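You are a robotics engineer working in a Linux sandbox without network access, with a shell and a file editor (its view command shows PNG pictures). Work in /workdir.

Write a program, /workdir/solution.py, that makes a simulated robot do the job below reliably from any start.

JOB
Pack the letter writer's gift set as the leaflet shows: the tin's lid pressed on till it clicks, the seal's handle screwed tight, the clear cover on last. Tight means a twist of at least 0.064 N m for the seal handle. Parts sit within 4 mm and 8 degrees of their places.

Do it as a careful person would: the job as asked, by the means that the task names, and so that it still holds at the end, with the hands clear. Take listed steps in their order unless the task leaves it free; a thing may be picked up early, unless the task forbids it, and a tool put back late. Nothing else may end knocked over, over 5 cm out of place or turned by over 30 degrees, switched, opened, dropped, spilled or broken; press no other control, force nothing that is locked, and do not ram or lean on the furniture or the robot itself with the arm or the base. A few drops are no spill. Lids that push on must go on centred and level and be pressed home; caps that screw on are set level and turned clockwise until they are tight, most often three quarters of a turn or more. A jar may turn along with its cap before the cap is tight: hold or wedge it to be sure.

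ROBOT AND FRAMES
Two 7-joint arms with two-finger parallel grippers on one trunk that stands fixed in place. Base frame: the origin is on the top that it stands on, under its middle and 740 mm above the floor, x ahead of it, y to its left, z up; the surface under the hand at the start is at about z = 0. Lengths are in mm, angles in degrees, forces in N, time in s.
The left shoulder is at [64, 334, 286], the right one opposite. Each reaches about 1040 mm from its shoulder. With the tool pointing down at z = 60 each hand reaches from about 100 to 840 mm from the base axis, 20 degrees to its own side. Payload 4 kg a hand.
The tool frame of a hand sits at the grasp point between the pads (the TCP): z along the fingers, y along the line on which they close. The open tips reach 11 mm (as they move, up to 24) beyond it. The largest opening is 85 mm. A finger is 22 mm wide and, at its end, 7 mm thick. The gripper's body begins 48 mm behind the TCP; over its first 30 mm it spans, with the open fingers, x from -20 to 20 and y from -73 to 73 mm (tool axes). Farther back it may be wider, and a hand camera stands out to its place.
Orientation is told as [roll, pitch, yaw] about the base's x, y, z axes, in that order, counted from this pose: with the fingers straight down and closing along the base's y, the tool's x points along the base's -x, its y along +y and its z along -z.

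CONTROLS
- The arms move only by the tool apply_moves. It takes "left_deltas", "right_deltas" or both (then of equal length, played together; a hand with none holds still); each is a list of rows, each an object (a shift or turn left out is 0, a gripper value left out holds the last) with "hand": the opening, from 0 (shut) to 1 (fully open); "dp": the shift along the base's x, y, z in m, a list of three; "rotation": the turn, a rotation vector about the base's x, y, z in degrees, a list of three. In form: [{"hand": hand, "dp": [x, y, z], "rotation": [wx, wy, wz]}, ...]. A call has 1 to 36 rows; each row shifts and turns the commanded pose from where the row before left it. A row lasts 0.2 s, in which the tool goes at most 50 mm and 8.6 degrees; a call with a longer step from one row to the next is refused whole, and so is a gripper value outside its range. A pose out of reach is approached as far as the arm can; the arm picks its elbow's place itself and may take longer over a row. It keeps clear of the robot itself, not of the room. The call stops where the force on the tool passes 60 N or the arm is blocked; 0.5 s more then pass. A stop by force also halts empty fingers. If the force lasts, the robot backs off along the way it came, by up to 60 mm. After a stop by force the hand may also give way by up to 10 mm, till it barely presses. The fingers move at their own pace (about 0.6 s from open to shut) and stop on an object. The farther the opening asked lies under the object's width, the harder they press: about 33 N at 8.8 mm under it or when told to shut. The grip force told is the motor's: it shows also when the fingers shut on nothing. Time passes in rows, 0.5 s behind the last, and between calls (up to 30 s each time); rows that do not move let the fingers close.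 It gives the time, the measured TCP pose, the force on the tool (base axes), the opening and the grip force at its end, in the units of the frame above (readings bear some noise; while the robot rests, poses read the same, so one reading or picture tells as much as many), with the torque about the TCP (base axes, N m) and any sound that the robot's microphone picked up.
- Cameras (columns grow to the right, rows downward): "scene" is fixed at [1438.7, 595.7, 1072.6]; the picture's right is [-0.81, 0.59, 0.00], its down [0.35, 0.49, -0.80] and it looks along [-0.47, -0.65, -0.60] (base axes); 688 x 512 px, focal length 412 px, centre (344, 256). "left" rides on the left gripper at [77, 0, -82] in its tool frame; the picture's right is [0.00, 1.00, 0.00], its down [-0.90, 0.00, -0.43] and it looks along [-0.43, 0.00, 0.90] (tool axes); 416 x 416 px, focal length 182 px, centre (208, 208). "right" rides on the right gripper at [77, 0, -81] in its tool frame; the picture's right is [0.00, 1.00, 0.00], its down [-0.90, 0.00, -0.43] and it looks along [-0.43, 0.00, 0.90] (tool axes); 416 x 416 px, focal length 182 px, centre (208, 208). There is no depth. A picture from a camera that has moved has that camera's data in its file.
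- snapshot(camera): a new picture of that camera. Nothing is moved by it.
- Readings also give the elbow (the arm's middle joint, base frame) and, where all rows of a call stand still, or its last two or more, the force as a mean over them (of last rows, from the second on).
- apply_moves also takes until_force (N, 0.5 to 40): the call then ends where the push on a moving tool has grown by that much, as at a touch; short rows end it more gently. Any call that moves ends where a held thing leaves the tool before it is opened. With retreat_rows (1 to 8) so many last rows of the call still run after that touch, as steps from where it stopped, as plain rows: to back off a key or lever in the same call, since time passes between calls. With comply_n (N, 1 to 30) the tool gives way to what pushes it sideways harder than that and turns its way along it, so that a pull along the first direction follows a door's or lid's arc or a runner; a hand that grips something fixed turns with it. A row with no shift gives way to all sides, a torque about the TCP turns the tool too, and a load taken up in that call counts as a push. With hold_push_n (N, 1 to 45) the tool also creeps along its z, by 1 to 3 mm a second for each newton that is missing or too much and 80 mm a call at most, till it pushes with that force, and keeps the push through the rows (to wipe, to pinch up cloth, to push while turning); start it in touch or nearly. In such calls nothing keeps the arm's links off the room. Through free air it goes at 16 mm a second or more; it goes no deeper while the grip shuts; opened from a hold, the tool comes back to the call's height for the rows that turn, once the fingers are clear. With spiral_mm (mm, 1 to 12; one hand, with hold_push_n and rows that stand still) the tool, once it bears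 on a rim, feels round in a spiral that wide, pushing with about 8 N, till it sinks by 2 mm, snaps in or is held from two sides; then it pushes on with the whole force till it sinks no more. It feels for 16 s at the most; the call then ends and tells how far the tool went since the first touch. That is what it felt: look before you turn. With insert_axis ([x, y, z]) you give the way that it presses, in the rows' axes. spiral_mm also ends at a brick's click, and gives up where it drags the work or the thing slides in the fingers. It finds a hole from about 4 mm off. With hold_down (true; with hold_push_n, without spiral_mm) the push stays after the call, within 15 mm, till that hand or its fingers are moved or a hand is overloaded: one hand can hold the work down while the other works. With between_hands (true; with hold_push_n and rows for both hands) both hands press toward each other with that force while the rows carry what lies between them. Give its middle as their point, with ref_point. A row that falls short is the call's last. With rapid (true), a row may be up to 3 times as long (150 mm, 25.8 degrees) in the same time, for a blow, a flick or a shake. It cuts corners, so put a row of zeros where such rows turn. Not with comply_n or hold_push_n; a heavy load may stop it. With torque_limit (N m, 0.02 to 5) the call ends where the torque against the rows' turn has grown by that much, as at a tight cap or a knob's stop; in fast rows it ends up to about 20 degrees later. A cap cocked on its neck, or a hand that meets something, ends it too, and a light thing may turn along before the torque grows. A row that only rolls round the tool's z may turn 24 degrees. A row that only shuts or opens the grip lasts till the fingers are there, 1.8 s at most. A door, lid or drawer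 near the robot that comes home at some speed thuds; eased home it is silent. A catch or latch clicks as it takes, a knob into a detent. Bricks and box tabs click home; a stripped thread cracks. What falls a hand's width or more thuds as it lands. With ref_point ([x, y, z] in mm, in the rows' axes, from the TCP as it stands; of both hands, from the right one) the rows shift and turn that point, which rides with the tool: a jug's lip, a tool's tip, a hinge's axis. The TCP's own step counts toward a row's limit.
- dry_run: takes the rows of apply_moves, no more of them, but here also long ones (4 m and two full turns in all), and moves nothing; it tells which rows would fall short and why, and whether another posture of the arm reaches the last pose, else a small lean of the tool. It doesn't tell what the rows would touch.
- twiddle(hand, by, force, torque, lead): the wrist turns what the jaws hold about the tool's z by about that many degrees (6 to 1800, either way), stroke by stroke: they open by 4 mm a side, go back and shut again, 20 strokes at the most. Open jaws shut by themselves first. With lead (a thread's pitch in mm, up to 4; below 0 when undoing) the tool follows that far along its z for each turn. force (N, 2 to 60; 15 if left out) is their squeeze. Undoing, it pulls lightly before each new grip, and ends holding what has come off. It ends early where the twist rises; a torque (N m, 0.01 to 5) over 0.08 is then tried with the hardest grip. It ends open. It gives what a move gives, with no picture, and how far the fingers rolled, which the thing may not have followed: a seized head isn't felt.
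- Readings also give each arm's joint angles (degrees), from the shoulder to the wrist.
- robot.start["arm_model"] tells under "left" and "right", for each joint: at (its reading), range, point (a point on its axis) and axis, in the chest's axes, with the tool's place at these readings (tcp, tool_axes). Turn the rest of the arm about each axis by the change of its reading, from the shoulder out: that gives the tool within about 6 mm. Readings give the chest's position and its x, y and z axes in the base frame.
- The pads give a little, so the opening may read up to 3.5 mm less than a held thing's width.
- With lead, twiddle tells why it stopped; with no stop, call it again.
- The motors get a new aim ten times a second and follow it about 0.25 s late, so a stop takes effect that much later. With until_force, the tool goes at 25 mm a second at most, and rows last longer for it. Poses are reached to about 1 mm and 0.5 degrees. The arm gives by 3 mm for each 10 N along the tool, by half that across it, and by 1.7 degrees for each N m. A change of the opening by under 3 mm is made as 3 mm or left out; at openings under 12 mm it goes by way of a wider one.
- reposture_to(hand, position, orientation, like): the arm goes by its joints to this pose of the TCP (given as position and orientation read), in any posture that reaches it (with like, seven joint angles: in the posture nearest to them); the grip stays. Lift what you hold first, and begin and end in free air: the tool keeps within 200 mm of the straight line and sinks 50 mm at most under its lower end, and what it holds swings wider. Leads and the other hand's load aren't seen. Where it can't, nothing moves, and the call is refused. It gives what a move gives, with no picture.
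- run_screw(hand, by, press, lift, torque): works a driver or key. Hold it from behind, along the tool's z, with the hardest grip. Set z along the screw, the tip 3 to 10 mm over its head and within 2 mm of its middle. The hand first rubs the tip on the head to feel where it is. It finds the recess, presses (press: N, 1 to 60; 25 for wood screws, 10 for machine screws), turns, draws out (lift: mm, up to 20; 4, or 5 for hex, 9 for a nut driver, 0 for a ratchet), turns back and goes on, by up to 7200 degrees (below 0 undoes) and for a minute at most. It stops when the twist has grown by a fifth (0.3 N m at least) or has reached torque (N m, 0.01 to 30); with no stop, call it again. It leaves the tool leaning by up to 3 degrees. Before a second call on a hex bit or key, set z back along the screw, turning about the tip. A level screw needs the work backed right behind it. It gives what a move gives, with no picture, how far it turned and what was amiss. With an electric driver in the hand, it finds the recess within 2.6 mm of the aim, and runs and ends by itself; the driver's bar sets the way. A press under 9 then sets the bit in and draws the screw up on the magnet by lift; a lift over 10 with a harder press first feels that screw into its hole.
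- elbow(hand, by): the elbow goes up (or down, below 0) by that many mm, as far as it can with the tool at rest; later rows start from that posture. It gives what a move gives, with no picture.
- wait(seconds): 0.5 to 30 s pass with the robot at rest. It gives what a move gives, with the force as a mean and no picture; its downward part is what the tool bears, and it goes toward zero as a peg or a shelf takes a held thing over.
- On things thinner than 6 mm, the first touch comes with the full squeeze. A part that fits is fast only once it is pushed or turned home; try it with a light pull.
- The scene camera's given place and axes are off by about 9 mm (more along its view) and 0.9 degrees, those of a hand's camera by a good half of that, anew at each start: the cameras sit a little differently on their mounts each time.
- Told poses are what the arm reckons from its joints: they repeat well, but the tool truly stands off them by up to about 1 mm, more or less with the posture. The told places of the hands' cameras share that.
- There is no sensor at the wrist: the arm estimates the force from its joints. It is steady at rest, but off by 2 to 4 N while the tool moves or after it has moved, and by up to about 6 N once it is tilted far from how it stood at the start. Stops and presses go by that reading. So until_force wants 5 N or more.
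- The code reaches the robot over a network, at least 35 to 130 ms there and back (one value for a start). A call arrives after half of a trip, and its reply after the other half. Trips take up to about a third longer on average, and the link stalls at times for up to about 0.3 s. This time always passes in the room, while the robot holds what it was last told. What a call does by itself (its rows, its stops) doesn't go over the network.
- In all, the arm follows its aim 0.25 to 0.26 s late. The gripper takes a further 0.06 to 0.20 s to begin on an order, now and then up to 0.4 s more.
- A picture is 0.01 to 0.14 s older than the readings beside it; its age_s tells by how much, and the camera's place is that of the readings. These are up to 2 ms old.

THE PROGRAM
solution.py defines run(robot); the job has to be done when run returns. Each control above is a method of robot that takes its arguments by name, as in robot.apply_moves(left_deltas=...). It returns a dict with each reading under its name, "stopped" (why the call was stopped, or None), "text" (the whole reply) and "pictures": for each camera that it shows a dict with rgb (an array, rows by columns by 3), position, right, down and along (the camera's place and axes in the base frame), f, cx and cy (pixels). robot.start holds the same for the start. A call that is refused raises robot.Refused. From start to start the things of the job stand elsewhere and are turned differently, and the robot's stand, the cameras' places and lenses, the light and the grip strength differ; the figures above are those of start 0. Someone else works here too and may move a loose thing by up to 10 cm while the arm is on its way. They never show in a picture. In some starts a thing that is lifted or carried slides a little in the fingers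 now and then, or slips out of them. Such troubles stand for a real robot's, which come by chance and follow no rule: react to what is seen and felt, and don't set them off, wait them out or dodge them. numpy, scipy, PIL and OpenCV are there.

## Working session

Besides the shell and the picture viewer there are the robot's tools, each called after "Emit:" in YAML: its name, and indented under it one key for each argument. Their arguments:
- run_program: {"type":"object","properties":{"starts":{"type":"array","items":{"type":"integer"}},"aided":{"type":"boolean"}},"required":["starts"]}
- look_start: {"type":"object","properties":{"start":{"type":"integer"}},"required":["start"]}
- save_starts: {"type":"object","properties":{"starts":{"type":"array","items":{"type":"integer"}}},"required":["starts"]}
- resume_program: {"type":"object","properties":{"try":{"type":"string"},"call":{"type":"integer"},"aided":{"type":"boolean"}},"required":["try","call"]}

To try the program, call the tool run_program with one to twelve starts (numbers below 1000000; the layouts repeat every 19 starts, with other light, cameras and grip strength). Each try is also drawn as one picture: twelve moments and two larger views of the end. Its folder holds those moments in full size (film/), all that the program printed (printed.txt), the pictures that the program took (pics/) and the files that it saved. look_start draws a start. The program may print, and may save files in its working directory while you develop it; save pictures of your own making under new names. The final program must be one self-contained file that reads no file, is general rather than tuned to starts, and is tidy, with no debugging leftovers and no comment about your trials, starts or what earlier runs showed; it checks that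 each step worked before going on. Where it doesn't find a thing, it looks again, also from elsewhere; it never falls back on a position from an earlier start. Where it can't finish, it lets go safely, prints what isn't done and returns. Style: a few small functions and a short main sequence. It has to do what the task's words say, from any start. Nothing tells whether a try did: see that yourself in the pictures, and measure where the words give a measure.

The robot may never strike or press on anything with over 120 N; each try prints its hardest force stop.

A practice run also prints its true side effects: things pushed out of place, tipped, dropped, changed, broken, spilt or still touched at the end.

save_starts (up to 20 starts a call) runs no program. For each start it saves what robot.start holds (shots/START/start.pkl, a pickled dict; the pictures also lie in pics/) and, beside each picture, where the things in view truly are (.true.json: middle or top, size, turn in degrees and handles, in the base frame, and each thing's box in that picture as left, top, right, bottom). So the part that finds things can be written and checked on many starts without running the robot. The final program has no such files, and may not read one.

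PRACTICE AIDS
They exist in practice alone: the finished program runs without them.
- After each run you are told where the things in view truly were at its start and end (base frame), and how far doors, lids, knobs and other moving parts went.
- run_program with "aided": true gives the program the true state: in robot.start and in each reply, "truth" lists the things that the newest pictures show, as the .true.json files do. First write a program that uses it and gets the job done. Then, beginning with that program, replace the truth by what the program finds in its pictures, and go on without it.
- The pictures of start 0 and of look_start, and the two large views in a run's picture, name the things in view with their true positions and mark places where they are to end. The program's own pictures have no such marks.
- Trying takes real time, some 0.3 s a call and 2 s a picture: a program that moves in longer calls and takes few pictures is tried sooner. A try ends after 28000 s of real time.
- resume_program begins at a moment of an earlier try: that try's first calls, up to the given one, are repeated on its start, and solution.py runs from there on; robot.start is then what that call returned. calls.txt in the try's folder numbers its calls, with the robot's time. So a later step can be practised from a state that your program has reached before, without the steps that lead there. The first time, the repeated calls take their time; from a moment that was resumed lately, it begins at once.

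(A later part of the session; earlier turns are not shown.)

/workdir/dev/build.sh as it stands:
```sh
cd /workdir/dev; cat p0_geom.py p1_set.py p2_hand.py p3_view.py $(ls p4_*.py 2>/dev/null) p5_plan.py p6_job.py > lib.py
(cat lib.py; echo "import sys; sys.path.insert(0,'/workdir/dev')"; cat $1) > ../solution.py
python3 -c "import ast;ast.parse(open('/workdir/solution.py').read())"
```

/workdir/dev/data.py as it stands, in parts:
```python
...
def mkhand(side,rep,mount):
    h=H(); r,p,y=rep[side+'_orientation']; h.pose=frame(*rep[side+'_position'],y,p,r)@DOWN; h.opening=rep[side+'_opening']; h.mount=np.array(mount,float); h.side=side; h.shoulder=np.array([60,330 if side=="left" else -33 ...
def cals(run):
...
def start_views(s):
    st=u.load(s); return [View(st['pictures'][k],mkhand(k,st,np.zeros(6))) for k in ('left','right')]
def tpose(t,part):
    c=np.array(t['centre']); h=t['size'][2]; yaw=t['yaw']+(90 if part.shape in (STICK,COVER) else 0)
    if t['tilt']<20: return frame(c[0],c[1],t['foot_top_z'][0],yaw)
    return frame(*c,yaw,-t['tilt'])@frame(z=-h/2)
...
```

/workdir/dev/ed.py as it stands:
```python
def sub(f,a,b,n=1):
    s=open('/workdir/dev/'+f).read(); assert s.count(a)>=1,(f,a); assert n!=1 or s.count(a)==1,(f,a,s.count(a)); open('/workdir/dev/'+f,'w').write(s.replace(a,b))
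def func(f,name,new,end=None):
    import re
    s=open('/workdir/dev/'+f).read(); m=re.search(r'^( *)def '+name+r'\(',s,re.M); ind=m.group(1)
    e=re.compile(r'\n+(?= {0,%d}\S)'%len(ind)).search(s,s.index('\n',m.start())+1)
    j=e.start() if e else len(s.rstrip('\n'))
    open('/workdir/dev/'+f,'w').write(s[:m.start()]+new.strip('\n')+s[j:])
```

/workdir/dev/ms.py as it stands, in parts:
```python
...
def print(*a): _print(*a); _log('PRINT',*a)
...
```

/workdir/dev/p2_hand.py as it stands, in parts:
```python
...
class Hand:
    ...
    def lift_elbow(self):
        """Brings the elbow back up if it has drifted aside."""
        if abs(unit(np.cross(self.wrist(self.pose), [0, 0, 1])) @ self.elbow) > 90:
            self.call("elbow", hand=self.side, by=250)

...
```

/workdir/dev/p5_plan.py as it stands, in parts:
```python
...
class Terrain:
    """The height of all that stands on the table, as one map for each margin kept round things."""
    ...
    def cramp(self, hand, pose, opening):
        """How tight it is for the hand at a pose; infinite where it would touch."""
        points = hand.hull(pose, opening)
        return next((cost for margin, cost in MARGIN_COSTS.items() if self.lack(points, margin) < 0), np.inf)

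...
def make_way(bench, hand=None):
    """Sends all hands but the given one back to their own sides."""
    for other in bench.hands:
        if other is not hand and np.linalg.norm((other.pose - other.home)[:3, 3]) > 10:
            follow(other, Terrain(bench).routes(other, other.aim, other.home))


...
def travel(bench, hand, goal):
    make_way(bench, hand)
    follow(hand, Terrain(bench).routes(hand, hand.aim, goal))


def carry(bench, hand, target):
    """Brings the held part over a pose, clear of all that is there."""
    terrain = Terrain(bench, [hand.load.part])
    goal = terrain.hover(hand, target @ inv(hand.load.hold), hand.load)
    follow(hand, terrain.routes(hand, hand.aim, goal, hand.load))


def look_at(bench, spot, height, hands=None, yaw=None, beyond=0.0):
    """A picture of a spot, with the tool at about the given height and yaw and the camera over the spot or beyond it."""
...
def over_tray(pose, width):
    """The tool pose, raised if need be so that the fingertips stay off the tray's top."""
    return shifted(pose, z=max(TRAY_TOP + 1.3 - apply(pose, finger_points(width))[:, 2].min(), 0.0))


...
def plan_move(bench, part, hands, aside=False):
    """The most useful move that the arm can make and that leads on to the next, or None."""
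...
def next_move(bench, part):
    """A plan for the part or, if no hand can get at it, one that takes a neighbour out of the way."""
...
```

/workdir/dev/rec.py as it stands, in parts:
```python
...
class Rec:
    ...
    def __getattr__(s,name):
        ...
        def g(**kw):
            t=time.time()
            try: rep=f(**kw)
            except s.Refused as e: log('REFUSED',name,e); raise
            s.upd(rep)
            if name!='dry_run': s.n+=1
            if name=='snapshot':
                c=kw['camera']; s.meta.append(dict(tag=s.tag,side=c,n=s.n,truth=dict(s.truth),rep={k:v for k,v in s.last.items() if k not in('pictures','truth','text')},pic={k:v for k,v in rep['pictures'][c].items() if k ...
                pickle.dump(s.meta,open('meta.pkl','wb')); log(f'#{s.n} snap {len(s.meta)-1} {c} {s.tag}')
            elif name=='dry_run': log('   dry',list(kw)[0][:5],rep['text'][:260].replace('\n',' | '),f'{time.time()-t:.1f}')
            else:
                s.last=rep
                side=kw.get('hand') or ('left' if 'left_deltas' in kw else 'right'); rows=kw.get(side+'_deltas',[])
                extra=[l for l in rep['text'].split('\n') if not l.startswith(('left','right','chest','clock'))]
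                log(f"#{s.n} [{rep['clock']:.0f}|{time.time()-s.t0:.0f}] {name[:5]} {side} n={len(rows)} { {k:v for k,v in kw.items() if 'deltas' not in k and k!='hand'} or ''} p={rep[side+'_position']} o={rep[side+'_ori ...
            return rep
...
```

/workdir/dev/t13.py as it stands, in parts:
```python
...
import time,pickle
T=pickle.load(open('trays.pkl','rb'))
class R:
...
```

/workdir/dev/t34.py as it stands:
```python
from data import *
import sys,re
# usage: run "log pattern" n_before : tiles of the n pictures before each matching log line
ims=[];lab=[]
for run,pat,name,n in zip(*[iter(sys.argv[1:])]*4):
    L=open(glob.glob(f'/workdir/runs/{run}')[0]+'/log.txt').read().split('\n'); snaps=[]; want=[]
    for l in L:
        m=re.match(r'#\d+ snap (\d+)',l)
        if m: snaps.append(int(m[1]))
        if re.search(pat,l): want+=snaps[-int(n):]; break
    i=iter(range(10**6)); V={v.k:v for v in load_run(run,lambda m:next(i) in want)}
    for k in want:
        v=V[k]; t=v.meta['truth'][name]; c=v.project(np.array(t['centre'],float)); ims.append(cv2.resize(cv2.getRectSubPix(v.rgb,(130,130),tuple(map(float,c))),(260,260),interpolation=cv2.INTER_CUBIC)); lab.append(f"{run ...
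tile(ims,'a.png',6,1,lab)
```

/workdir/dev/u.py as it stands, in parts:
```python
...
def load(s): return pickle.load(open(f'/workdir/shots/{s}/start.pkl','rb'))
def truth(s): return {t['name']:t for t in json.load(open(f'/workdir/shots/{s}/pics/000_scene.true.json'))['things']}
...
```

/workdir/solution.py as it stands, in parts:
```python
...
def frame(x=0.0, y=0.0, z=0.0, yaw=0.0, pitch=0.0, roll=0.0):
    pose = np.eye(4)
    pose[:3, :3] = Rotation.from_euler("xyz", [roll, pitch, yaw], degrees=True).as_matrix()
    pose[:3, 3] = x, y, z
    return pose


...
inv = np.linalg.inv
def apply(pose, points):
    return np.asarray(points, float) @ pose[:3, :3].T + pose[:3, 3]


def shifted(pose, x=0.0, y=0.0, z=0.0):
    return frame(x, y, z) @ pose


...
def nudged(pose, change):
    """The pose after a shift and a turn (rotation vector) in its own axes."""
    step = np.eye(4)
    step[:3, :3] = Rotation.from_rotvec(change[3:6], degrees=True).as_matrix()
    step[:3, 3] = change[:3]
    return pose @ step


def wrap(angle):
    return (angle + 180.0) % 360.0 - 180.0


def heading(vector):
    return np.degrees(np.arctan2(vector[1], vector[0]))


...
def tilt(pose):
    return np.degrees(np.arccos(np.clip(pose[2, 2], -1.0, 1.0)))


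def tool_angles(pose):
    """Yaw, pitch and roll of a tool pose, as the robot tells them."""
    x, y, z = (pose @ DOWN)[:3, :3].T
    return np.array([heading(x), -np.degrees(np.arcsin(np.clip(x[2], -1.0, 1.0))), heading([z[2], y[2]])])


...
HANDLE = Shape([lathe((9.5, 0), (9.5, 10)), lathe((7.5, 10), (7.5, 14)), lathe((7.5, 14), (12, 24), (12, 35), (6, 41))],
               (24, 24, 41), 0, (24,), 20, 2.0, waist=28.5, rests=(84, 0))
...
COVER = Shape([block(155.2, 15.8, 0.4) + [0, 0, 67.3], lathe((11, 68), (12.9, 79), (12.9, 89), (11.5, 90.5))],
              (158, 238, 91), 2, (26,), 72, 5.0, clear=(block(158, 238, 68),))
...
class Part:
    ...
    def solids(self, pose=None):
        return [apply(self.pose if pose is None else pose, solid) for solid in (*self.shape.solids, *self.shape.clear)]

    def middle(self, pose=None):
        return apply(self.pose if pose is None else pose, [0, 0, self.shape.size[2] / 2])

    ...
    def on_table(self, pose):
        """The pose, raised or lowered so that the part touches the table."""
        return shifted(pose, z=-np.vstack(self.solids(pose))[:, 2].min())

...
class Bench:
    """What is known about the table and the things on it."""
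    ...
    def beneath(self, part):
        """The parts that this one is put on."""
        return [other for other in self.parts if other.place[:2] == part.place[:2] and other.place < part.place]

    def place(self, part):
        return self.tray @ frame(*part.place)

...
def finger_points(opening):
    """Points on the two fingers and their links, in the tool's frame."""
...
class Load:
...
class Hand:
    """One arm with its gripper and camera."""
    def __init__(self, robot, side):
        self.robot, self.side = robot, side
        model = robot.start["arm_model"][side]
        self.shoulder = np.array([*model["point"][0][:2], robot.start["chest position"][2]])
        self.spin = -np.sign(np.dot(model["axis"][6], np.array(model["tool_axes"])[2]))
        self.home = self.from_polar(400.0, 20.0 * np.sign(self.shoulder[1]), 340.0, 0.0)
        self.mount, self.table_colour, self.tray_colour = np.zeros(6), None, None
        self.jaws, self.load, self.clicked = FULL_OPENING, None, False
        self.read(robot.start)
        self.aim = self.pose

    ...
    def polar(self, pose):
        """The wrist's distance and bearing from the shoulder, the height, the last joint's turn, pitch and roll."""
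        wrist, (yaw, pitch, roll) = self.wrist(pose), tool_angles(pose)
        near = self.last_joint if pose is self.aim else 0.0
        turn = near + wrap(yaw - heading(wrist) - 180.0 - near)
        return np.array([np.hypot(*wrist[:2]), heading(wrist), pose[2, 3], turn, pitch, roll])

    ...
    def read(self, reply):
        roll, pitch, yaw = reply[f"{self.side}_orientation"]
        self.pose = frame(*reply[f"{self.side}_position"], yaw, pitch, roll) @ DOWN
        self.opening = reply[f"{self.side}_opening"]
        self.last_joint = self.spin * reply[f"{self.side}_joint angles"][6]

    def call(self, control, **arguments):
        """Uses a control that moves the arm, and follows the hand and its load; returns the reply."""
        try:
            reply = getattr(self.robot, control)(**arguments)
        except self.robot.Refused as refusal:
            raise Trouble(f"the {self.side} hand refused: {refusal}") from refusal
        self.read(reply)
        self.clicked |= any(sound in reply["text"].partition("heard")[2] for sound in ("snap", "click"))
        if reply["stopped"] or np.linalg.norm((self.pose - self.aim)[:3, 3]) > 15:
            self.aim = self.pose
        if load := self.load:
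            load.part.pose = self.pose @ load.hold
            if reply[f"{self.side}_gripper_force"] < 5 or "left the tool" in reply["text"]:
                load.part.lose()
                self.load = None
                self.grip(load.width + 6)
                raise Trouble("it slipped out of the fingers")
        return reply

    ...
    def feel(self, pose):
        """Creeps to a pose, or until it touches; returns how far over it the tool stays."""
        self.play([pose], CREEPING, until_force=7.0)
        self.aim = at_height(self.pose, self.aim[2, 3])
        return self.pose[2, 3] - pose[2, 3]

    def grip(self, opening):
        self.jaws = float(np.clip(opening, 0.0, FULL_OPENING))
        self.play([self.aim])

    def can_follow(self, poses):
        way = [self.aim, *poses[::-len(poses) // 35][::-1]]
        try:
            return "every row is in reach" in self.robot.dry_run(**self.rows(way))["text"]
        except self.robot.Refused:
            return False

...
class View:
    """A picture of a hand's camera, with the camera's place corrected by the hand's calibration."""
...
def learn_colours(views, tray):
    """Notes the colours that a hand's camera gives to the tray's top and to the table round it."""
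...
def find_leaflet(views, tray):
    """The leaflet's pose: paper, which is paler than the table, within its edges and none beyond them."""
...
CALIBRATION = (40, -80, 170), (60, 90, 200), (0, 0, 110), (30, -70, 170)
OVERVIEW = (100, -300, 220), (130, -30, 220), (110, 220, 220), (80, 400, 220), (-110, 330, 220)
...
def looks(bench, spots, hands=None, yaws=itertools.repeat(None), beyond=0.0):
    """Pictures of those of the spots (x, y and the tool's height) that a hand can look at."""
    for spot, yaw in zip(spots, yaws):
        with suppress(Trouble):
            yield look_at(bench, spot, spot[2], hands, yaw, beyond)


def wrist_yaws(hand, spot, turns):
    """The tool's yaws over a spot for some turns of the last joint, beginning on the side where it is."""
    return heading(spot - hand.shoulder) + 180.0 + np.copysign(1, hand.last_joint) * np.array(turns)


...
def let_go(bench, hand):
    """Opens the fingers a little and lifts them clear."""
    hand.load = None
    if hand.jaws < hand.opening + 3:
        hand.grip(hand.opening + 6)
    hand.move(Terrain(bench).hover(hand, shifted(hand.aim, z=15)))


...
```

```bash
cd /workdir/dev; python3 - <<'E'
from ed import *
sub('p5_plan.py','''    """Sends all hands but the given one back to their own sides."""
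    for other in bench.hands:
''','''    """Keeps the elbows up, and sends all hands but the given one back to their own sides."""
    for other in bench.hands:
        other.lift_elbow()
''')
sub('p5_plan.py','''    terrain = Terrain(bench, [hand.load.part])
''','''    make_way(bench, hand)
    terrain = Terrain(bench, [hand.load.part])
''')
E
sh build.sh /dev/null; cp old/v20.py ../solution.py
cat > t14.py <<'E'
import sys,os
if os.environ.get('OLD'): import lib_old; sys.modules['lib']=lib_old
from data import *
import time,pickle,lib,copy
T=pickle.load(open('trays.pkl','rb'))
class R:
    class Refused(Exception): pass
    def __init__(s,st):
        s.start=st; s.rep={k:v for k,v in st.items() if k not in('pictures','arm_model')}; s.rep['text']=''; s.rows=0; s.calls=0; s.hands={}
    def dry_run(s,**kw):
        (k,rows),=kw.items(); assert len(rows)<=36,len(rows)
        return {'text':'every row is in reach'}
    def apply_moves(s,**kw):
        k=[k for k in kw if 'deltas' in k][0]; side=k.split('_')[0]; h=s.hands[side]; P=h.pose.copy(); assert 1<=len(kw[k])<=36
        q=h.last_joint; 
        for r in kw[k]:
            assert np.linalg.norm(r['dp'])<=0.05 and np.linalg.norm(r['rotation'])<=8.6,r
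            P[:3,3]+=np.array(r['dp'])*1000; P[:3,:3]=Rotation.from_rotvec(r['rotation'],degrees=True).as_matrix()@P[:3,:3]
            q=q+wrap(h.polar(P)[3]-q); assert abs(q)<172,q
        s.rows+=len(kw[k]); s.calls+=1
        y,p,r_=tool_angles(P); s.rep[side+'_position']=P[:3,3].tolist(); s.rep[side+'_orientation']=[r_,p,y]; s.rep[side+'_joint angles']=[0]*6+[q*h.spin]
        s.rep[side+'_opening']=max(kw[k][-1]['hand']*85,getattr(s,'w',0))
        s.rep[side+"_gripper_force"]=30; s.rep["stopped"]=None; return dict(s.rep)
Hand.look=lambda s:None
Hand.lift_elbow=lambda s:None
for s in map(int,sys.argv[1:]):
    st=u.load(s); r=R(st); b=Bench([Hand(r,k) for k in ('left','right')]); r.hands={h.side:h for h in b.hands}; t=time.time()
    h=b.hands[1]; v=View(st['pictures']['right'],h); b.tray=frame(T[s][0],T[s][1],0,T[s][3]); learn_colours([v],b.tray); b.leaflet=find_leaflet([v],b.tray)
    out=[]
    for hand in b.hands:
        yaws = wrist_yaws(hand, b.tray[:3, 3], (100, 35, -30, -95))
        spots = apply(b.tray, np.multiply(CALIBRATION, [1, -np.sign(hand.shoulder[1]), 1]))
        out.append([round(hand.pose[2,3]) for _ in looks(b,spots,[hand],yaws)])
    out.append(len(list(looks(b,apply(b.tray,OVERVIEW))))); out.append(r.rows)
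    print(s,*out,flush=True)
    tr={k.replace('small ',''):v for k,v in u.truth(s).items()}
    for p in b.parts:
        if p.name in tr:
            p.pose=tpose(tr[p.name],p); p.pose=p.on_table(frame(*p.pose[:3,3],heading(p.pose[:,2]),84) if p.shape is HANDLE and tilt(p.pose)>20 else p.pose)
        else: print('  no truth',p.name)
    for p in b.parts:
        if p.pose is None: continue
        for att in range(4):
            t=time.time(); r0=r.rows
            try:
                plan=next_move(b,p); t1=time.time()-t; q=plan.part
                e=q.middle(); look_at(b,e,150 if q.shape is COVER else 75+e[2],[plan.hand],tool_angles(plan.grasp)[0]); zl=plan.hand.pose[2,3]-e[2]
                plan=plan_move(b,q,[plan.hand],aside=not plan.direct); hand=plan.hand
                hand.jaws=plan.span+10; tips = apply(plan.grasp, finger_points(plan.width))[:, 2].min()
                travel(b, hand, shifted(plan.grasp, z=np.vstack(q.solids())[:, 2].max() + 8 - tips)); hand.feel(plan.grasp); r.w=plan.width; hand.grip(plan.width-9)
                cr=Terrain(b,[q]).cramp(hand,plan.grasp,plan.width+10); q0=hand.last_joint
                hold=inv(plan.grasp)@q.pose; hand.load=Load(q,plan.width,hold); carry(b,hand,plan.target); end=plan.target@inv(hold); end=over_tray(end,plan.width) if plan.direct else end; hand.feel(end); r.w=0
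                cr2=Terrain(b,[q,*b.beneath(q)]).cramp(hand,end,plan.width+6)
                let_go(b,hand); q.pose=plan.target; q.packed=plan.direct
                if not plan.direct or cr>1.7 or abs(tool_angles(plan.grasp)[1])>1 or zl>120 and p.shape is not COVER or plan.width==70:
                    print(f'   {q.name[:12]:12} {hand.side[0]} w={plan.width} direct={plan.direct:d} lean={tool_angles(plan.grasp)[1]:.0f}/{tool_angles(end)[1]:.0f} q={q0:.0f}/{hand.last_joint:.0f} cramp={cr}/{cr2} zl={zl:.0f} rows={r.rows-r0} t={t1:.1f}',flush=True)
                if p.packed: break
            except Trouble as e:
                print('   FAIL',p.name,e); p.pose=b.place(p); p.packed=True; break
E
(OLD=1 python3 t14.py $(seq 0 18) > /tmp/old.txt 2>&1 &); timeout 570 python3 t14.py $(seq 0 18) > /tmp/new.txt 2>&1; cat /tmp/new.txt
```

```text
0 [170, 200, 150, 170] [170, 200, 150, 170] 5 179
   seal handle  l w=24 direct=0 lean=40/-44 q=31/79 cramp=0.0/0.0 zl=75 rows=64 t=0.7
1 [170, 200, 150, 170] [170, 200, 150, 170] 5 163
   seal handle  l w=24 direct=0 lean=-34/50 q=67/55 cramp=0.0/0.0 zl=75 rows=57 t=0.6
2 [170, 200, 150, 170] [170, 200, 150, 170] 5 134
   seal handle  l w=24 direct=0 lean=-42/42 q=93/49 cramp=0.0/0.0 zl=75 rows=61 t=0.8
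3 [170, 200, 150, 170] [170, 200, 150, 170] 5 169
   orange ink b r w=30 direct=1 lean=15/15 q=-24/61 cramp=0.0/0.0 zl=75 rows=102 t=0.3
   seal handle  l w=24 direct=0 lean=-34/50 q=39/-31 cramp=0.0/0.0 zl=75 rows=77 t=0.8
4 [170, 200, 150, 170] [170, 200, 150, 170] 5 137
   green ink bo r w=30 direct=1 lean=-30/-30 q=-50/90 cramp=5.0/0.0 zl=75 rows=79 t=0.2
   orange ink b r w=30 direct=1 lean=-15/-15 q=-32/-65 cramp=0.0/0.0 zl=75 rows=105 t=0.3
   seal die     r w=24 direct=1 lean=15/15 q=40/15 cramp=1.6/0.4 zl=115 rows=73 t=0.2
   seal handle  l w=24 direct=0 lean=-26/58 q=28/-92 cramp=0.0/0.0 zl=75 rows=69 t=0.7
5 [170, 200, 150, 170] [170, 200, 150, 170] 5 179
   green ink bo l w=30 direct=1 lean=-15/-15 q=4/-34 cramp=0.0/0.0 zl=165 rows=90 t=0.2
   seal handle  r w=24 direct=0 lean=-42/42 q=-56/-33 cramp=0.0/0.0 zl=115 rows=68 t=0.6
6 [170, 200, 150, 170] [170, 200, 150, 170] 5 134
   green ink bo r w=30 direct=1 lean=-15/-15 q=-69/-55 cramp=0.0/0.0 zl=75 rows=81 t=0.2
   seal handle  l w=24 direct=0 lean=-42/42 q=87/52 cramp=0.4/0.0 zl=75 rows=58 t=0.8
   teal tape ro r w=42 direct=1 lean=15/15 q=-12/-30 cramp=0.0/0.4 zl=115 rows=63 t=0.3
   yellow tape  r w=42 direct=1 lean=15/15 q=16/6 cramp=0.0/0.4 zl=115 rows=57 t=0.4
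7 [170, 200, 150, 170] [170, 200, 150, 170] 5 134
   red wax stic r w=70 direct=1 lean=-15/-15 q=-73/-55 cramp=0.0/0.0 zl=75 rows=62 t=0.2
   white wax st r w=15 direct=1 lean=15/15 q=83/22 cramp=0.0/5.0 zl=115 rows=62 t=0.2
   seal handle  r w=24 direct=0 lean=-0/0 q=-80/-68 cramp=0.0/0.0 zl=75 rows=63 t=1.1
   seal handle  r w=24 direct=0 lean=-26/58 q=-57/-42 cramp=1.6/0.0 zl=115 rows=39 t=0.5
   teal tape ro r w=42 direct=1 lean=15/15 q=13/-30 cramp=0.4/0.4 zl=115 rows=64 t=0.3
8 [170, 200, 150, 170] [170, 200, 150, 170] 5 180
   seal handle  l w=24 direct=0 lean=-42/42 q=-71/-42 cramp=0.0/0.0 zl=75 rows=56 t=0.7
9 [170, 200, 150, 170] [170, 200, 150, 170] 5 133
   orange ink b l w=30 direct=1 lean=-15/-15 q=49/10 cramp=0.4/0.0 zl=75 rows=105 t=0.2
   seal handle  r w=24 direct=0 lean=-26/58 q=93/111 cramp=0.0/0.0 zl=115 rows=77 t=0.7
   yellow tape  r w=42 direct=1 lean=15/15 q=11/-31 cramp=0.0/0.4 zl=115 rows=59 t=0.3
10 [170, 200, 150, 170] [170, 200, 150, 170] 5 163
   seal handle  l w=24 direct=0 lean=-42/42 q=28/95 cramp=0.0/0.0 zl=75 rows=66 t=0.6
11 [170, 200, 150, 170] [170, 200, 150, 170] 5 134
   seal handle  r w=24 direct=0 lean=40/-44 q=81/84 cramp=0.0/0.0 zl=75 rows=51 t=0.6
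   teal tape ro r w=42 direct=1 lean=15/15 q=12/-29 cramp=0.0/0.4 zl=115 rows=70 t=0.3
12 [170, 200, 150, 170] [170, 200, 150, 170] 5 159
   seal handle  l w=24 direct=0 lean=-26/58 q=-94/-128 cramp=1.6/0.0 zl=75 rows=56 t=0.6
13 [170, 200, 150, 170] [170, 200, 150, 170] 5 162
   seal handle  l w=24 direct=0 lean=-42/42 q=19/100 cramp=0.0/0.0 zl=75 rows=68 t=0.5
14 [170, 200, 150, 170] [170, 200, 150, 170] 5 162
   seal handle  l w=24 direct=0 lean=40/40 q=-106/-8 cramp=0.4/0.0 zl=75 rows=55 t=0.6
   seal handle  r w=24 direct=0 lean=-42/42 q=-52/-41 cramp=0.0/0.0 zl=115 rows=71 t=0.7
15 [170, 200, 150, 170] [170, 200, 150, 170] 5 164
   purple wax s l w=70 direct=1 lean=-0/-0 q=49/-46 cramp=0.0/0.4 zl=115 rows=42 t=0.2
   seal handle  l w=24 direct=0 lean=40/-44 q=40/80 cramp=0.0/0.0 zl=75 rows=57 t=0.6
16 [170, 200, 150, 170] [170, 200, 150, 170] 5 137
   gold wax sti r w=15 direct=1 lean=-15/-15 q=-83/21 cramp=0.0/5.0 zl=115 rows=73 t=0.2
   seal handle  r w=24 direct=0 lean=40/-44 q=-26/-70 cramp=0.0/0.0 zl=75 rows=81 t=0.7
17 [170, 200, 150, 170] [170, 200, 150, 170] 5 160
   white wax st l w=15 direct=1 lean=-15/-15 q=-19/36 cramp=0.0/5.0 zl=165 rows=78 t=0.2
   seal handle  r w=24 direct=0 lean=-42/42 q=-102/-49 cramp=0.4/0.0 zl=115 rows=76 t=0.6
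18 [170, 200, 150, 170] [170, 200, 150, 170] 5 175
   seal handle  l w=24 direct=0 lean=40/-44 q=-46/-54 cramp=0.0/0.0 zl=75 rows=51 t=0.5
```

```bash
cd /workdir/dev; sleep 20; diff /tmp/old.txt /tmp/new.txt | sed 's/ t=.*//' | awk '{k=substr($0,3); c[k]++; L[NR]=$0; K[NR]=k} END{for(i=1;i<=NR;i++) if(c[K[i]]==1 && L[i] ~ /^[<>]/) print L[i]}'; sed -i 's/^CHANCE=.*/CHANCE=lambda p:{STICK:.15,BOTTLE:.3,ROLL:.3,COVER:0.3}.get(p.shape,.7)/' stress.py; python3 - <<'E'
from ed import *
sub('rec.py',"side=kw.get('hand') or","side=kw.get('hand') or")
E
cat main.py stress.py > ms.py; sh build.sh ms.py; cp lib.py old/v21.py
```

```text
<    seal handle  l w=24 direct=0 lean=40/-44 q=31/79 cramp=0.4/0.0 zl=75 rows=64
>    seal handle  l w=24 direct=0 lean=40/-44 q=31/79 cramp=0.0/0.0 zl=75 rows=64
<    seal handle  l w=24 direct=0 lean=-34/50 q=39/48 cramp=0.0/0.0 zl=75 rows=69
>    seal handle  l w=24 direct=0 lean=-34/50 q=39/-31 cramp=0.0/0.0 zl=75 rows=77
<    seal handle  l w=24 direct=0 lean=-26/58 q=28/60 cramp=0.0/0.0 zl=75 rows=52
>    seal handle  l w=24 direct=0 lean=-26/58 q=28/-92 cramp=0.0/0.0 zl=75 rows=69
<    red wax stic r w=70 direct=1 lean=-0/-0 q=-87/-63 cramp=0.0/0.0 zl=75 rows=58
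>    red wax stic r w=70 direct=1 lean=-15/-15 q=-73/-55 cramp=0.0/0.0 zl=75 rows=62
<    seal handle  r w=24 direct=0 lean=-26/58 q=-56/-42 cramp=1.6/0.0 zl=115 rows=39
<    teal tape ro r w=42 direct=1 lean=15/15 q=14/-30 cramp=0.4/0.4 zl=115 rows=64
>    seal handle  r w=24 direct=0 lean=-26/58 q=-57/-42 cramp=1.6/0.0 zl=115 rows=39
>    teal tape ro r w=42 direct=1 lean=15/15 q=13/-30 cramp=0.4/0.4 zl=115 rows=64
<    seal handle  r w=24 direct=0 lean=-34/50 q=86/-82 cramp=0.0/0.0 zl=115 rows=104
>    seal handle  r w=24 direct=0 lean=-26/58 q=93/111 cramp=0.0/0.0 zl=115 rows=77
<    seal handle  l w=24 direct=0 lean=-26/58 q=-94/-29 cramp=1.6/0.0 zl=75 rows=58
>    seal handle  l w=24 direct=0 lean=-26/58 q=-94/-128 cramp=1.6/0.0 zl=75 rows=56
<    seal handle  l w=24 direct=0 lean=40/40 q=-106/-13 cramp=0.4/0.0 zl=75 rows=57
<    seal handle  r w=24 direct=0 lean=-34/50 q=-57/-47 cramp=0.0/0.0 zl=115 rows=70
>    seal handle  l w=24 direct=0 lean=40/40 q=-106/-8 cramp=0.4/0.0 zl=75 rows=55
>    seal handle  r w=24 direct=0 lean=-42/42 q=-52/-41 cramp=0.0/0.0 zl=115 rows=71
```

Emit:
run_program:
  starts: [6,18,4,2]
  aided: true

```text
start 6: the program ran to its end; ended at 1210 s after 832 calls; force stops 0; side effects: none; picture: runs/021_start6/film.png
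truly, at the start (base frame, mm): small blue ink bottle middle [319.0, -19.0, 23.0], turned -106.0 degrees; small green ink bottle middle [85.0, 163.0, 23.0], turned -81.0 degrees; small black ink bottle middle [175.0, 44.0, 23.0], turned -96.0 degrees; small orange ink bottle middle [187.0, 135.0, 23.0], turned -51.0 degrees; red wax stick middle [423.0, 190.0, 8.0], turned -132.0 degrees; gold wax stick middle [323.0, 255.0, 8.0], turned 166.0 degrees; purple wax stick middle [386.0, 120.0, 8.0], turned 61.0 degrees; white wax stick middle [571.0, 46.0, 8.0], turned -160.0 degrees; teal tape roll middle [802.0, -242.0, 8.0], turned -154.0 degrees; pink tape roll middle [532.0, -45.0, 8.0], turned -165.0 degrees; yellow tape roll middle [744.0, -125.0, 8.0], turned 31.0 degrees; nib tin middle [466.0, 72.0, 11.0], turned 71.0 degrees; seal die middle [670.0, -172.0, 12.0], turned 106.0 degrees; clear cover middle [640.0, -329.0, 46.0], turned 135.0 degrees; tin lid middle [365.0, 57.0, 5.0], turned 169.0 degrees; seal handle middle [576.0, -90.0, 12.0], turned -112.0 degrees
truly, at the end (base frame, mm): small blue ink bottle middle [463.0, -222.0, 35.0], turned 132.0 degrees; small green ink bottle middle [434.0, -191.0, 35.0], turned 133.0 degrees; small black ink bottle middle [406.0, -160.0, 35.0], turned -48.0 degrees; small orange ink bottle middle [377.0, -129.0, 35.0], turned -138.0 degrees; red wax stick middle [526.0, -179.0, 20.0], turned 132.0 degrees; gold wax stick middle [506.0, -157.0, 20.0], turned 132.0 degrees; purple wax stick middle [487.0, -136.0, 20.0], turned 132.0 degrees; white wax stick middle [465.0, -115.0, 20.0], turned 132.0 degrees; teal tape roll middle [407.0, -41.0, 28.0], turned -138.0 degrees; pink tape roll middle [406.0,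 -40.0, 43.0], turned -151.0 degrees; yellow tape roll middle [407.0, -40.0, 58.0], turned 43.0 degrees; nib tin middle [355.0, -28.0, 21.0], turned 59.0 degrees; seal die middle [441.0, -85.0, 24.0], turned -50.0 degrees; clear cover middle [640.0, -329.0, 46.0], turned 135.0 degrees; tin lid middle [361.0, 48.0, 5.0], turned 165.0 degrees; seal handle middle [441.0, -85.0, 49.0], turned -32.0 degrees
red wax stick: dropped on purpose
blue ink bottle: dropped on purpose
blue ink bottle: it slipped out of the fingers
green ink bottle: dropped on purpose
nib tin: it is not where it was
nib tin: dropped on purpose
nib tin: not found
seal die: dropped on purpose
seal handle: it is no longer there
seal handle: dropped on purpose
Not packed: nib tin, tin lid, clear cover

start 18: the program ran to its end; ended at 1413 s after 1046 calls; force stops 0; side effects: none; picture: runs/021_start18/film.png
truly, at the start (base frame, mm): small blue ink bottle middle [547.0, 233.0, 23.0], turned 99.0 degrees; small green ink bottle middle [275.0, 341.0, 23.0], turned 127.0 degrees; small black ink bottle middle [530.0, 398.0, 23.0], turned 91.0 degrees; small orange ink bottle middle [600.0, 215.0, 23.0], turned 167.0 degrees; red wax stick middle [349.0, 205.0, 8.0], turned -20.0 degrees; gold wax stick middle [460.0, 478.0, 8.0], turned -77.0 degrees; purple wax stick middle [403.0, 356.0, 8.0], turned -112.0 degrees; white wax stick middle [577.0, 320.0, 8.0], turned 156.0 degrees; teal tape roll middle [579.0, -242.0, 8.0], turned -172.0 degrees; pink tape roll middle [553.0, -6.0, 8.0], turned -104.0 degrees; yellow tape roll middle [633.0, -370.0, 8.0], turned -53.0 degrees; nib tin middle [485.0, 311.0, 11.0], turned 80.0 degrees; seal die middle [542.0, 173.0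, 12.0], turned -130.0 degrees; clear cover middle [427.0, -281.0, 46.0], turned 91.0 degrees; tin lid middle [602.0, 60.0, 5.0], turned -103.0 degrees; seal handle middle [618.0, 133.0, 12.0], turned -50.0 degrees
truly, at the end (base frame, mm): small blue ink bottle middle [370.0, -88.0, 35.0], turned -1.0 degrees; small green ink bottle middle [372.0, -46.0, 35.0], turned 178.0 degrees; small black ink bottle middle [372.0, -3.0, 35.0], turned -2.0 degrees; small orange ink bottle middle [373.0, 38.0, 35.0], turned -2.0 degrees; red wax stick middle [445.0, -101.0, 20.0], turned -91.0 degrees; gold wax stick middle [446.0, -71.0, 20.0], turned -93.0 degrees; purple wax stick middle [446.0, -43.0, 20.0], turned -92.0 degrees; white wax stick middle [448.0, -13.0, 20.0], turned 88.0 degrees; teal tape roll middle [456.0, 82.0, 28.0], turned -173.0 degrees; pink tape roll middle [455.0, 83.0, 43.0], turned -101.0 degrees; yellow tape roll middle [455.0, 81.0, 58.0], turned 152.0 degrees; nib tin middle [374.0, 85.0, 23.0], turned -47.0 degrees; seal die middle [448.0, 26.0, 24.0], turned 86.0 degrees; clear cover middle [419.0, -2.0, 54.0], turned 88.0 degrees; tin lid middle [374.0, 85.0, 33.0], turned -124.0 degrees; seal handle middle [448.0, 26.0, 49.0], turned -103.0 degrees
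gold wax stick: dropped on purpose
blue ink bottle: it slipped out of the fingers
blue ink bottle: dropped on purpose
blue ink bottle: it does not go in
black ink bottle: dropped on purpose
orange ink bottle: dropped on purpose
nib tin: dropped on purpose
seal die: dropped on purpose
yellow tape roll: dropped on purpose
clear cover: dropped on purpose
The gift set is packed.

start 4: the program ran to its end; ended at 1005 s after 682 calls; force stops 0; side effects: none; picture: runs/021_start4/film.png
truly, at the start (base frame, mm): small blue ink bottle middle [271.0, 164.0, 23.0], turned -110.0 degrees; small green ink bottle middle [92.0, 9.0, 23.0], turned 102.0 degrees; small black ink bottle middle [262.0, -73.0, 23.0], turned 37.0 degrees; small orange ink bottle middle [62.0, 89.0, 23.0], turned -128.0 degrees; red wax stick middle [366.0, 71.0, 8.0], turned -151.0 degrees; gold wax stick middle [421.0, 195.0, 8.0], turned 177.0 degrees; purple wax stick middle [173.0, 54.0, 8.0], turned -99.0 degrees; white wax stick middle [333.0, 134.0, 8.0], turned 145.0 degrees; teal tape roll middle [631.0, -60.0, 8.0], turned -162.0 degrees; pink tape roll middle [507.0, -13.0, 8.0], turned 133.0 degrees; yellow tape roll middle [677.0, -174.0, 8.0], turned 25.0 degrees; nib tin middle [323.0, 12.0, 11.0], turned 135.0 degrees; seal die middle [767.0, -275.0, 12.0], turned 130.0 degrees; clear cover middle [631.0, -336.0, 46.0], turned 140.0 degrees; tin lid middle [440.0, 95.0, 5.0], turned -22.0 degrees; seal handle middle [540.0, 70.0, 12.0], turned -173.0 degrees
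truly, at the end (base frame, mm): small blue ink bottle middle [469.0, -220.0, 35.0], turned -136.0 degrees; small green ink bottle middle [439.0, -190.0, 35.0], turned -135.0 degrees; small black ink bottle middle [410.0, -160.0, 35.0], turned -45.0 degrees; small orange ink bottle middle [381.0, -131.0, 35.0], turned 135.0 degrees; red wax stick middle [529.0, -174.0, 20.0], turned 135.0 degrees; gold wax stick middle [509.0, -154.0, 20.0], turned -176.0 degrees; purple wax stick middle [489.0, -132.0, 20.0], turned -45.0 degrees; white wax stick middle [468.0, -112.0, 20.0], turned 135.0 degrees; teal tape roll middle [405.0, -42.0, 28.0], turned -163.0 degrees; pink tape roll middle [405.0, -41.0, 43.0], turned 147.0 degrees; yellow tape roll middle [405.0, -41.0, 58.0], turned 39.0 degrees; seal die middle [442.0, -85.0, 24.0], turned 132.0 degrees; clear cover middle [440.0, -125.0, 54.0], turned 135.0 degrees; tin lid middle [348.0, -97.0, 33.0], turned -9.0 degrees; seal handle middle [442.0, -85.0, 49.0], turned 75.0 degrees; leaflet middle [334.0, -350.0, 133.0], turned 136.0 degrees
gold wax stick: dropped on purpose
white wax stick: dropped on purpose
black ink bottle: it slipped out of the fingers
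black ink bottle: dropped on purpose
orange ink bottle: dropped on purpose
nib tin: dropped on purpose
The gift set is packed.

start 2: the program ran to its end; ended at 1344 s after 977 calls; force stops 0; side effects: none; picture: runs/021_start2/film.png
truly, at the start (base frame, mm): small blue ink bottle middle [131.0, -45.0, 23.0], turned 152.0 degrees; small green ink bottle middle [197.0, -12.0, 23.0], turned 160.0 degrees; small black ink bottle middle [271.0, 183.0, 23.0], turned 142.0 degrees; small orange ink bottle middle [252.0, -50.0, 23.0], turned -150.0 degrees; red wax stick middle [479.0, 15.0, 8.0], turned -1.0 degrees; gold wax stick middle [215.0, 77.0, 8.0], turned 68.0 degrees; purple wax stick middle [125.0, 136.0, 8.0], turned 35.0 degrees; white wax stick middle [454.0, 128.0, 8.0], turned -92.0 degrees; teal tape roll middle [682.0, -75.0, 8.0], turned 35.0 degrees; pink tape roll middle [535.0, -37.0, 8.0], turned -20.0 degrees; yellow tape roll middle [598.0, -97.0, 8.0], turned -146.0 degrees; nib tin middle [375.0, 81.0, 11.0], turned 24.0 degrees; seal die middle [316.0, -28.0, 12.0], turned 179.0 degrees; clear cover middle [674.0, -312.0, 46.0], turned 48.0 degrees; tin lid middle [300.0, 132.0, 5.0], turned 26.0 degrees; seal handle middle [607.0, -4.0, 12.0], turned -98.0 degrees
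truly, at the end (base frame, mm): small blue ink bottle middle [467.0, -217.0, 35.0], turned 45.0 degrees; small green ink bottle middle [437.0, -187.0, 35.0], turned 45.0 degrees; small black ink bottle middle [408.0, -159.0, 35.0], turned 45.0 degrees; small orange ink bottle middle [378.0, -128.0, 35.0], turned 134.0 degrees; red wax stick middle [527.0, -172.0, 20.0], turned -45.0 degrees; gold wax stick middle [506.0, -151.0, 20.0], turned 135.0 degrees; purple wax stick middle [485.0, -132.0, 20.0], turned -46.0 degrees; white wax stick middle [466.0, -110.0, 20.0], turned -45.0 degrees; teal tape roll middle [403.0, -40.0, 28.0], turned 102.0 degrees; pink tape roll middle [402.0, -40.0, 43.0], turned -11.0 degrees; yellow tape roll middle [403.0, -40.0, 58.0], turned -157.0 degrees; nib tin middle [344.0, -96.0, 23.0], turned 32.0 degrees; seal die middle [438.0, -83.0, 24.0], turned 133.0 degrees; clear cover middle [437.0, -123.0, 54.0], turned 135.0 degrees; tin lid middle [344.0, -96.0, 33.0], turned 41.0 degrees; seal handle middle [438.0, -83.0, 49.0], turned -43.0 degrees
black ink bottle: dropped on purpose
orange ink bottle: dropped on purpose
nib tin: dropped on purpose
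nib tin: not found
seal die: this hand can't take it after all
seal die: dropped on purpose
seal handle: dropped on purpose
seal handle: no hand can take it where it lies
seal handle: the left hand has no way there
teal tape roll: dropped on purpose
yellow tape roll: dropped on purpose
tin lid: dropped on purpose
The gift set is packed.
```

```bash
cd /workdir/dev; for r in 021_start6 021_start2; do echo == $r; grep -E "^(SEARCH ;|PRINT)" ../runs/$r/log.txt | grep -E "tin|handle" | cut -c1-200; done; python3 t34.py 021_start6 "SEARCH ; nib tin" "nib tin" 3 021_start2 "SEARCH ; nib tin" "nib tin" 3 021_start6 "nib tin: not found" "nib tin" 6
```

```text
== 021_start6
PRINT nib tin: it is not where it was
SEARCH ; nib tin ROUND 3 [470.0, 71.0, 19.0] ([0.0, -0.1, -0.0, 0.0], 0) ('true', [162.0, 120.0, 11.0], 0, 'fit tilt', 0) True
PRINT DROP nib tin [  3. 127.  62.]
PRINT nib tin: dropped on purpose
SEARCH ; nib tin ROUND 3 [348.0, -56.0, 79.0] None ('true', [8.0, 128.0, 21.0], 50, 'fit tilt', False) False
SEARCH ; nib tin ROUND 3 [438.0, -128.0, 0.0] ([-0.8, -0.1, 1.1, 0.0], 50) ('true', [8.0, 128.0, 21.0], 50, 'fit tilt', 51) False
SEARCH ; nib tin ROUND 3 [352.0, -31.0, 22.0] None ('true', [8.0, 128.0, 21.0], 50, 'fit tilt', False) False
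SEARCH ; nib tin ROUND 3 [360.0, -32.0, 19.0] None ('true', [7.0, 127.0, 21.0], 50, 'fit tilt', False) False
PRINT nib tin: not found
PRINT seal handle: it is no longer there
SEARCH ; seal handle ROUND 3 [575.0, -91.0, 12.0] ([-0.2, 0.3, -0.4, 0.0], 83) ('true', [99.0, -145.0, 12.0], 83, 'fit tilt', 84) True
SEARCH ; seal handle ROUND 3 [611.0, -159.0, 12.0] ([0.2, -0.1, -0.4, 0.0], 83) ('true', [101.0, -144.0, 12.0], 83, 'fit tilt', 84) True
PRINT DROP seal handle [30. 28. 56.]
PRINT seal handle: dropped on purpose
SEARCH ; seal handle ROUND 3 [439.0, -87.0, 77.0] ([0.2, 1.1, -0.4, 0.0], 83) ('true', [158.0, 19.0, 12.0], 83, 'fit tilt', 84) True
SEARCH ; seal handle ROUND 3 [536.0, 0.0, 12.0] ([0.2, 1.0, -0.4, 0.0], 83) ('true', [158.0, 19.0, 12.0], 83, 'fit tilt', 84) True
PRINT Not packed: nib tin, tin lid, clear cover
== 021_start2
PRINT DROP nib tin [-21. 121.  69.]
PRINT nib tin: dropped on purpose
SEARCH ; nib tin ROUND 3 [341.0, -75.0, 90.0] None ('true', [-23.0, 123.0, 27.0], 46, 'fit tilt', False) False
SEARCH ; nib tin ROUND 3 [438.0, -126.0, 0.0] None ('true', [-23.0, 123.0, 27.0], 46, 'fit tilt', False) False
SEARCH ; nib tin ROUND 3 [325.0, -56.0, 19.0] None ('true', [-23.0, 123.0, 27.0], 46, 'fit tilt', False) False
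PRINT nib tin: not found
PRINT DROP seal handle [30. 28. 55.]
PRINT seal handle: dropped on purpose
SEARCH ; seal handle ROUND 3 [439.0, -84.0, 76.0] ([0.7, -0.1, -0.3, 0.0], 100) ('true', [56.0, 46.0, 34.0], 100, 'fit tilt', 99) False
PRINT seal handle: no hand can take it where it lies
SEARCH ; seal handle ROUND 3 [445.0, -53.0, 34.0] ([0.7, 0.1, 0.4, 0.0], 100) ('true', [56.0, 46.0, 34.0], 100, 'fit tilt', 99) False
PRINT seal handle: the left hand has no way there
SEARCH ; seal handle ROUND 3 [445.0, -53.0, 34.0] ([0.5, 0.2, 0.0, 0.0], 100) ('true', [56.0, 45.0, 34.0], 100, 'fit tilt', 99) False
SEARCH ; seal handle ROUND 3 [330.0, 66.0, 12.0] ([0.1, 0.9, 0.6, 0.0], 85) ('true', [60.0, 210.0, 11.0], 85, 'fit tilt', 84) True
PRINT DROP tin lid [-34. 106.  78.]
PRINT tin lid: dropped on purpose
SEARCH ; tin lid ROUND 3 [344.0, -94.0, 83.0] ([0.4, 1.4, 0.5, 0.0], 13) ('true', [-2.0, 137.0, 9.0], 13, 'fit tilt', 14) False
SEARCH ; tin lid ROUND 3 [309.0, 4.0, 5.0] ([0.6, 0.5, 0.0, 0.0], 0) ('true', [0.0, 179.0, 5.0], 0, 'fit tilt', 0) True
```

View /workdir/pics/a.png

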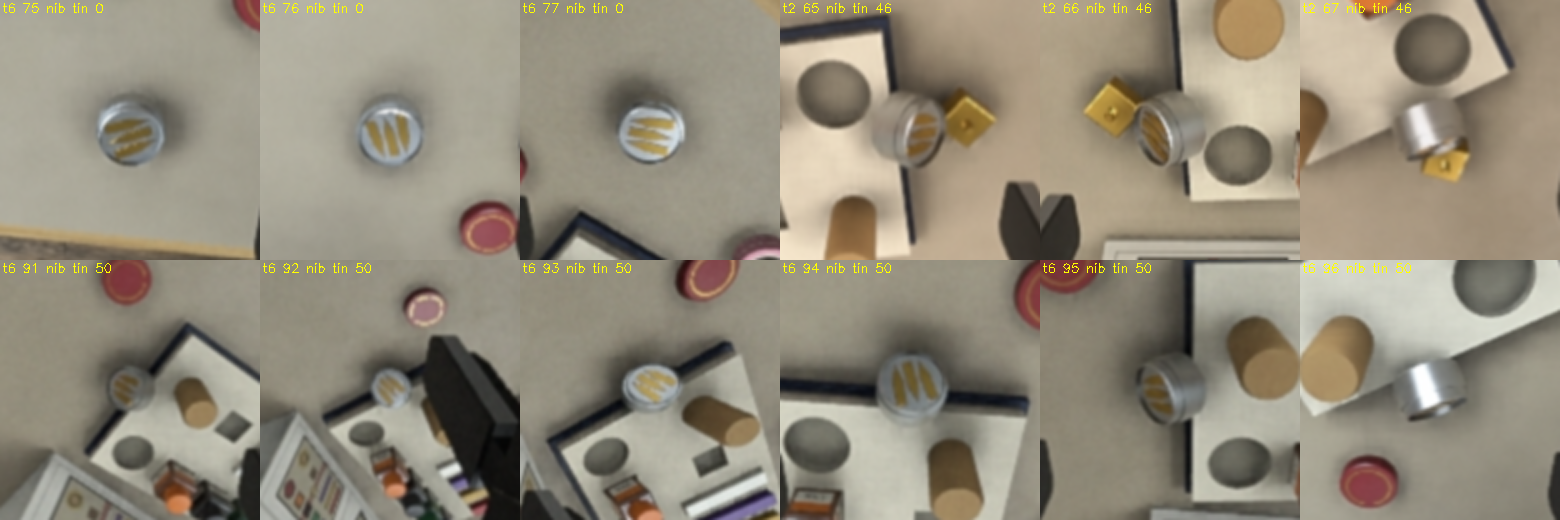

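```bash
cd /workdir/dev; cat mk2.py t30.py t37.py; python3 mk2.py 018_start6 018_start14 018_start18 021_start6 021_start18 021_start4 021_start2 | tail -3
```

```text
from data import *
import sys,os,re
D=pickle.load(open('falls2.pkl','rb')) if os.path.exists('falls2.pkl') else {}
for run in sys.argv[1:]:
    snaps=[]; F=[]
    for l in open(f'/workdir/runs/{run}/log.txt'):
        m=re.match(r'#\d+ snap (\d+)',l)
        if m: snaps.append(int(m[1]))
        m=re.match(r'SEARCH ; (.*) ROUND (\d) (\[.*?\])',l)
        if m: F.append((m[1],snaps[-int(m[2]):],eval(m[3])))
    ks={k for f in F for k in f[1]}; i=iter(range(10**6))
    W=load_run(run,lambda m:next(i) in ks or m['tag']=='cal'); V={v.k:v for v in W}; b=mkbench(W)
    L=open(f'/workdir/runs/{run}/log.txt').read()
    for name,S,spot in F:
        views=[V[k] for k in S]; truth=views[-1].meta['truth']
        if np.linalg.norm(np.subtract(truth[name]['centre'],spot)[:2])>170: continue
        m=re.findall(r'tray True \[(.*?), (.*?)\] (\S+)',L[:L.index(f'snap {S[0]} ')]); tray=frame(*map(float,m[-1][:2]),0,float(m[-1][2])) if m else b.tray
        D[run,name,S[0]]=dict(tray=tray,spot=spot,leaflet=b.leaflet,truth=truth,views=[(dict(v.meta['pic'],rgb=np.array(Image.open(v.file).convert('RGB'))),v.meta['side'],v.meta['rep'],v.hand.mount,(v.hand.table_colour,v.hand.tray_colour)) for v in views])
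pickle.dump(D,open('falls2.pkl','wb')); print(len(D))
from data import *
import sys,time,lib,os
def case(key,d):
    V=[]
    for pic,side,rep,mount,col in d['views']:
        h=mkhand(side,rep,mount); h.table_colour,h.tray_colour=col; V.append(View(pic,h))
    b=Bench([mkhand(s,u.load(0),np.zeros(6)) for s in ('left','right')]); b.tray=d['tray']; b.leaflet=d['leaflet']
    for p in b.parts:
        if p.name==key[1]: part=p
        elif p.name in d['truth']: p.pose=tpose(d['truth'][p.name],p); p.packed=bool(gap(p.pose,b.place(p))<4)
        else: p.pose=frame(2000,2000)
    part.last_seen=np.array(d.get('spot',np.array(d['truth'][part.name]['centre'])+[15,-10,30.])); refit_tray(b,V[0])
    return b,part,V
if __name__=='__main__':
  D=pickle.load(open(os.environ.get('F','falls2.pkl'),'rb')); bad=0; ims=[]; lab=[]; T=time.time()
  for key,d in D.items():
    if len(sys.argv)>1 and not any(a in key[1] or a in key[0] for a in sys.argv[1:]): continue
    b,p,V=case(key,d); t=d['truth'][p.name]; t0=time.time(); find_fallen(b,p,V,p.last_seen)
    loc=apply(inv(b.tray),t['centre']).round(0)
    if p.pose is None: print(key[0],key[2],p.name,'NOT FOUND',loc,t['tilt']); bad+=1; pose=None
    else:
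        e=p.middle()-t['centre']; dt=tilt(squared(p)[0])-t['tilt']; dt=min(abs(dt),abs(tilt(p.pose)+t['tilt']-180)) if p.shape in (ROLL,STICK) else dt; pose=p.pose
        if np.abs(e).max()>3.5 or abs(dt)>12: bad+=1; print(key[0],key[2],p.name,len(V),'err',e.round(1),'tilt',round(tilt(p.pose)),'true',t['tilt'],loc)
        else: continue
    for v in (V+V)[:3]:
        c=tuple(map(float,v.project(np.array(t['centre'],float)))); crop=lambda a:cv2.resize(cv2.getRectSubPix(a.astype(np.float32),(90,90),c),(200,200),interpolation=cv2.INTER_CUBIC); im=crop(v.rgb)
        if pose is not None: m=crop(Sight(b,v,p).silhouette(pose))>.5; im[m&~grown(m,-1)]=(255,0,255)
        ims.append(im); lab.append(f'{key[0][-2:]} {key[2]} {t["tilt"]}')
  print('bad',bad,'of',len(D),'time',round(time.time()-T))
  if ims: tile(ims[:36],'a.png',6,1,lab)
from t30 import *
D=pickle.load(open('falls2.pkl','rb')); ims=[]
for key in [k for k in D if f'{k[0]}:{k[2]}' in sys.argv[1:]]:
    b,p,V=case(key,D[key]); t=D[key]['truth'][p.name]; S=[Sight(b,v,p) for v in V]; c=np.array(t['centre'],float)
    print([(s-c).round(0).tolist() for s in hot_spots(S,p.last_seen)],t)
    F=sorted(fallen_finds(b,S,p.last_seen),key=lambda f:-f[0]); seen=[]
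    for m,P in F:
        if any(abs(tilt(P)-x)<8 for x in seen) or len(seen)>3: continue
        seen.append(tilt(P)); print(round(m,2),round(tilt(P)),(p.middle(P)-c).round(1),[(round(float(s.likeness(P)),2),round(float(s.agreement(P)),2),round(float(s.shown(P)),2)) for s in S])
        for s in S:
            v=s.view; cc=tuple(map(float,v.project(c))); n=60 if p.shape is DIE else 100; crop=lambda a:cv2.resize(cv2.getRectSubPix(a.astype(np.float32),(n,n),cc),(200,200),interpolation=cv2.INTER_CUBIC); im=crop(v.rgb)
            for solid in p.solids(P):
                h=cv2.convexHull((((v.project(solid)-cc)*200/n+100)*8).astype(np.int32)); cv2.polylines(im,[h],True,(255,0,255),1,shift=3)
            ims.append(im)
tile(ims,'a.png',6)
181
```

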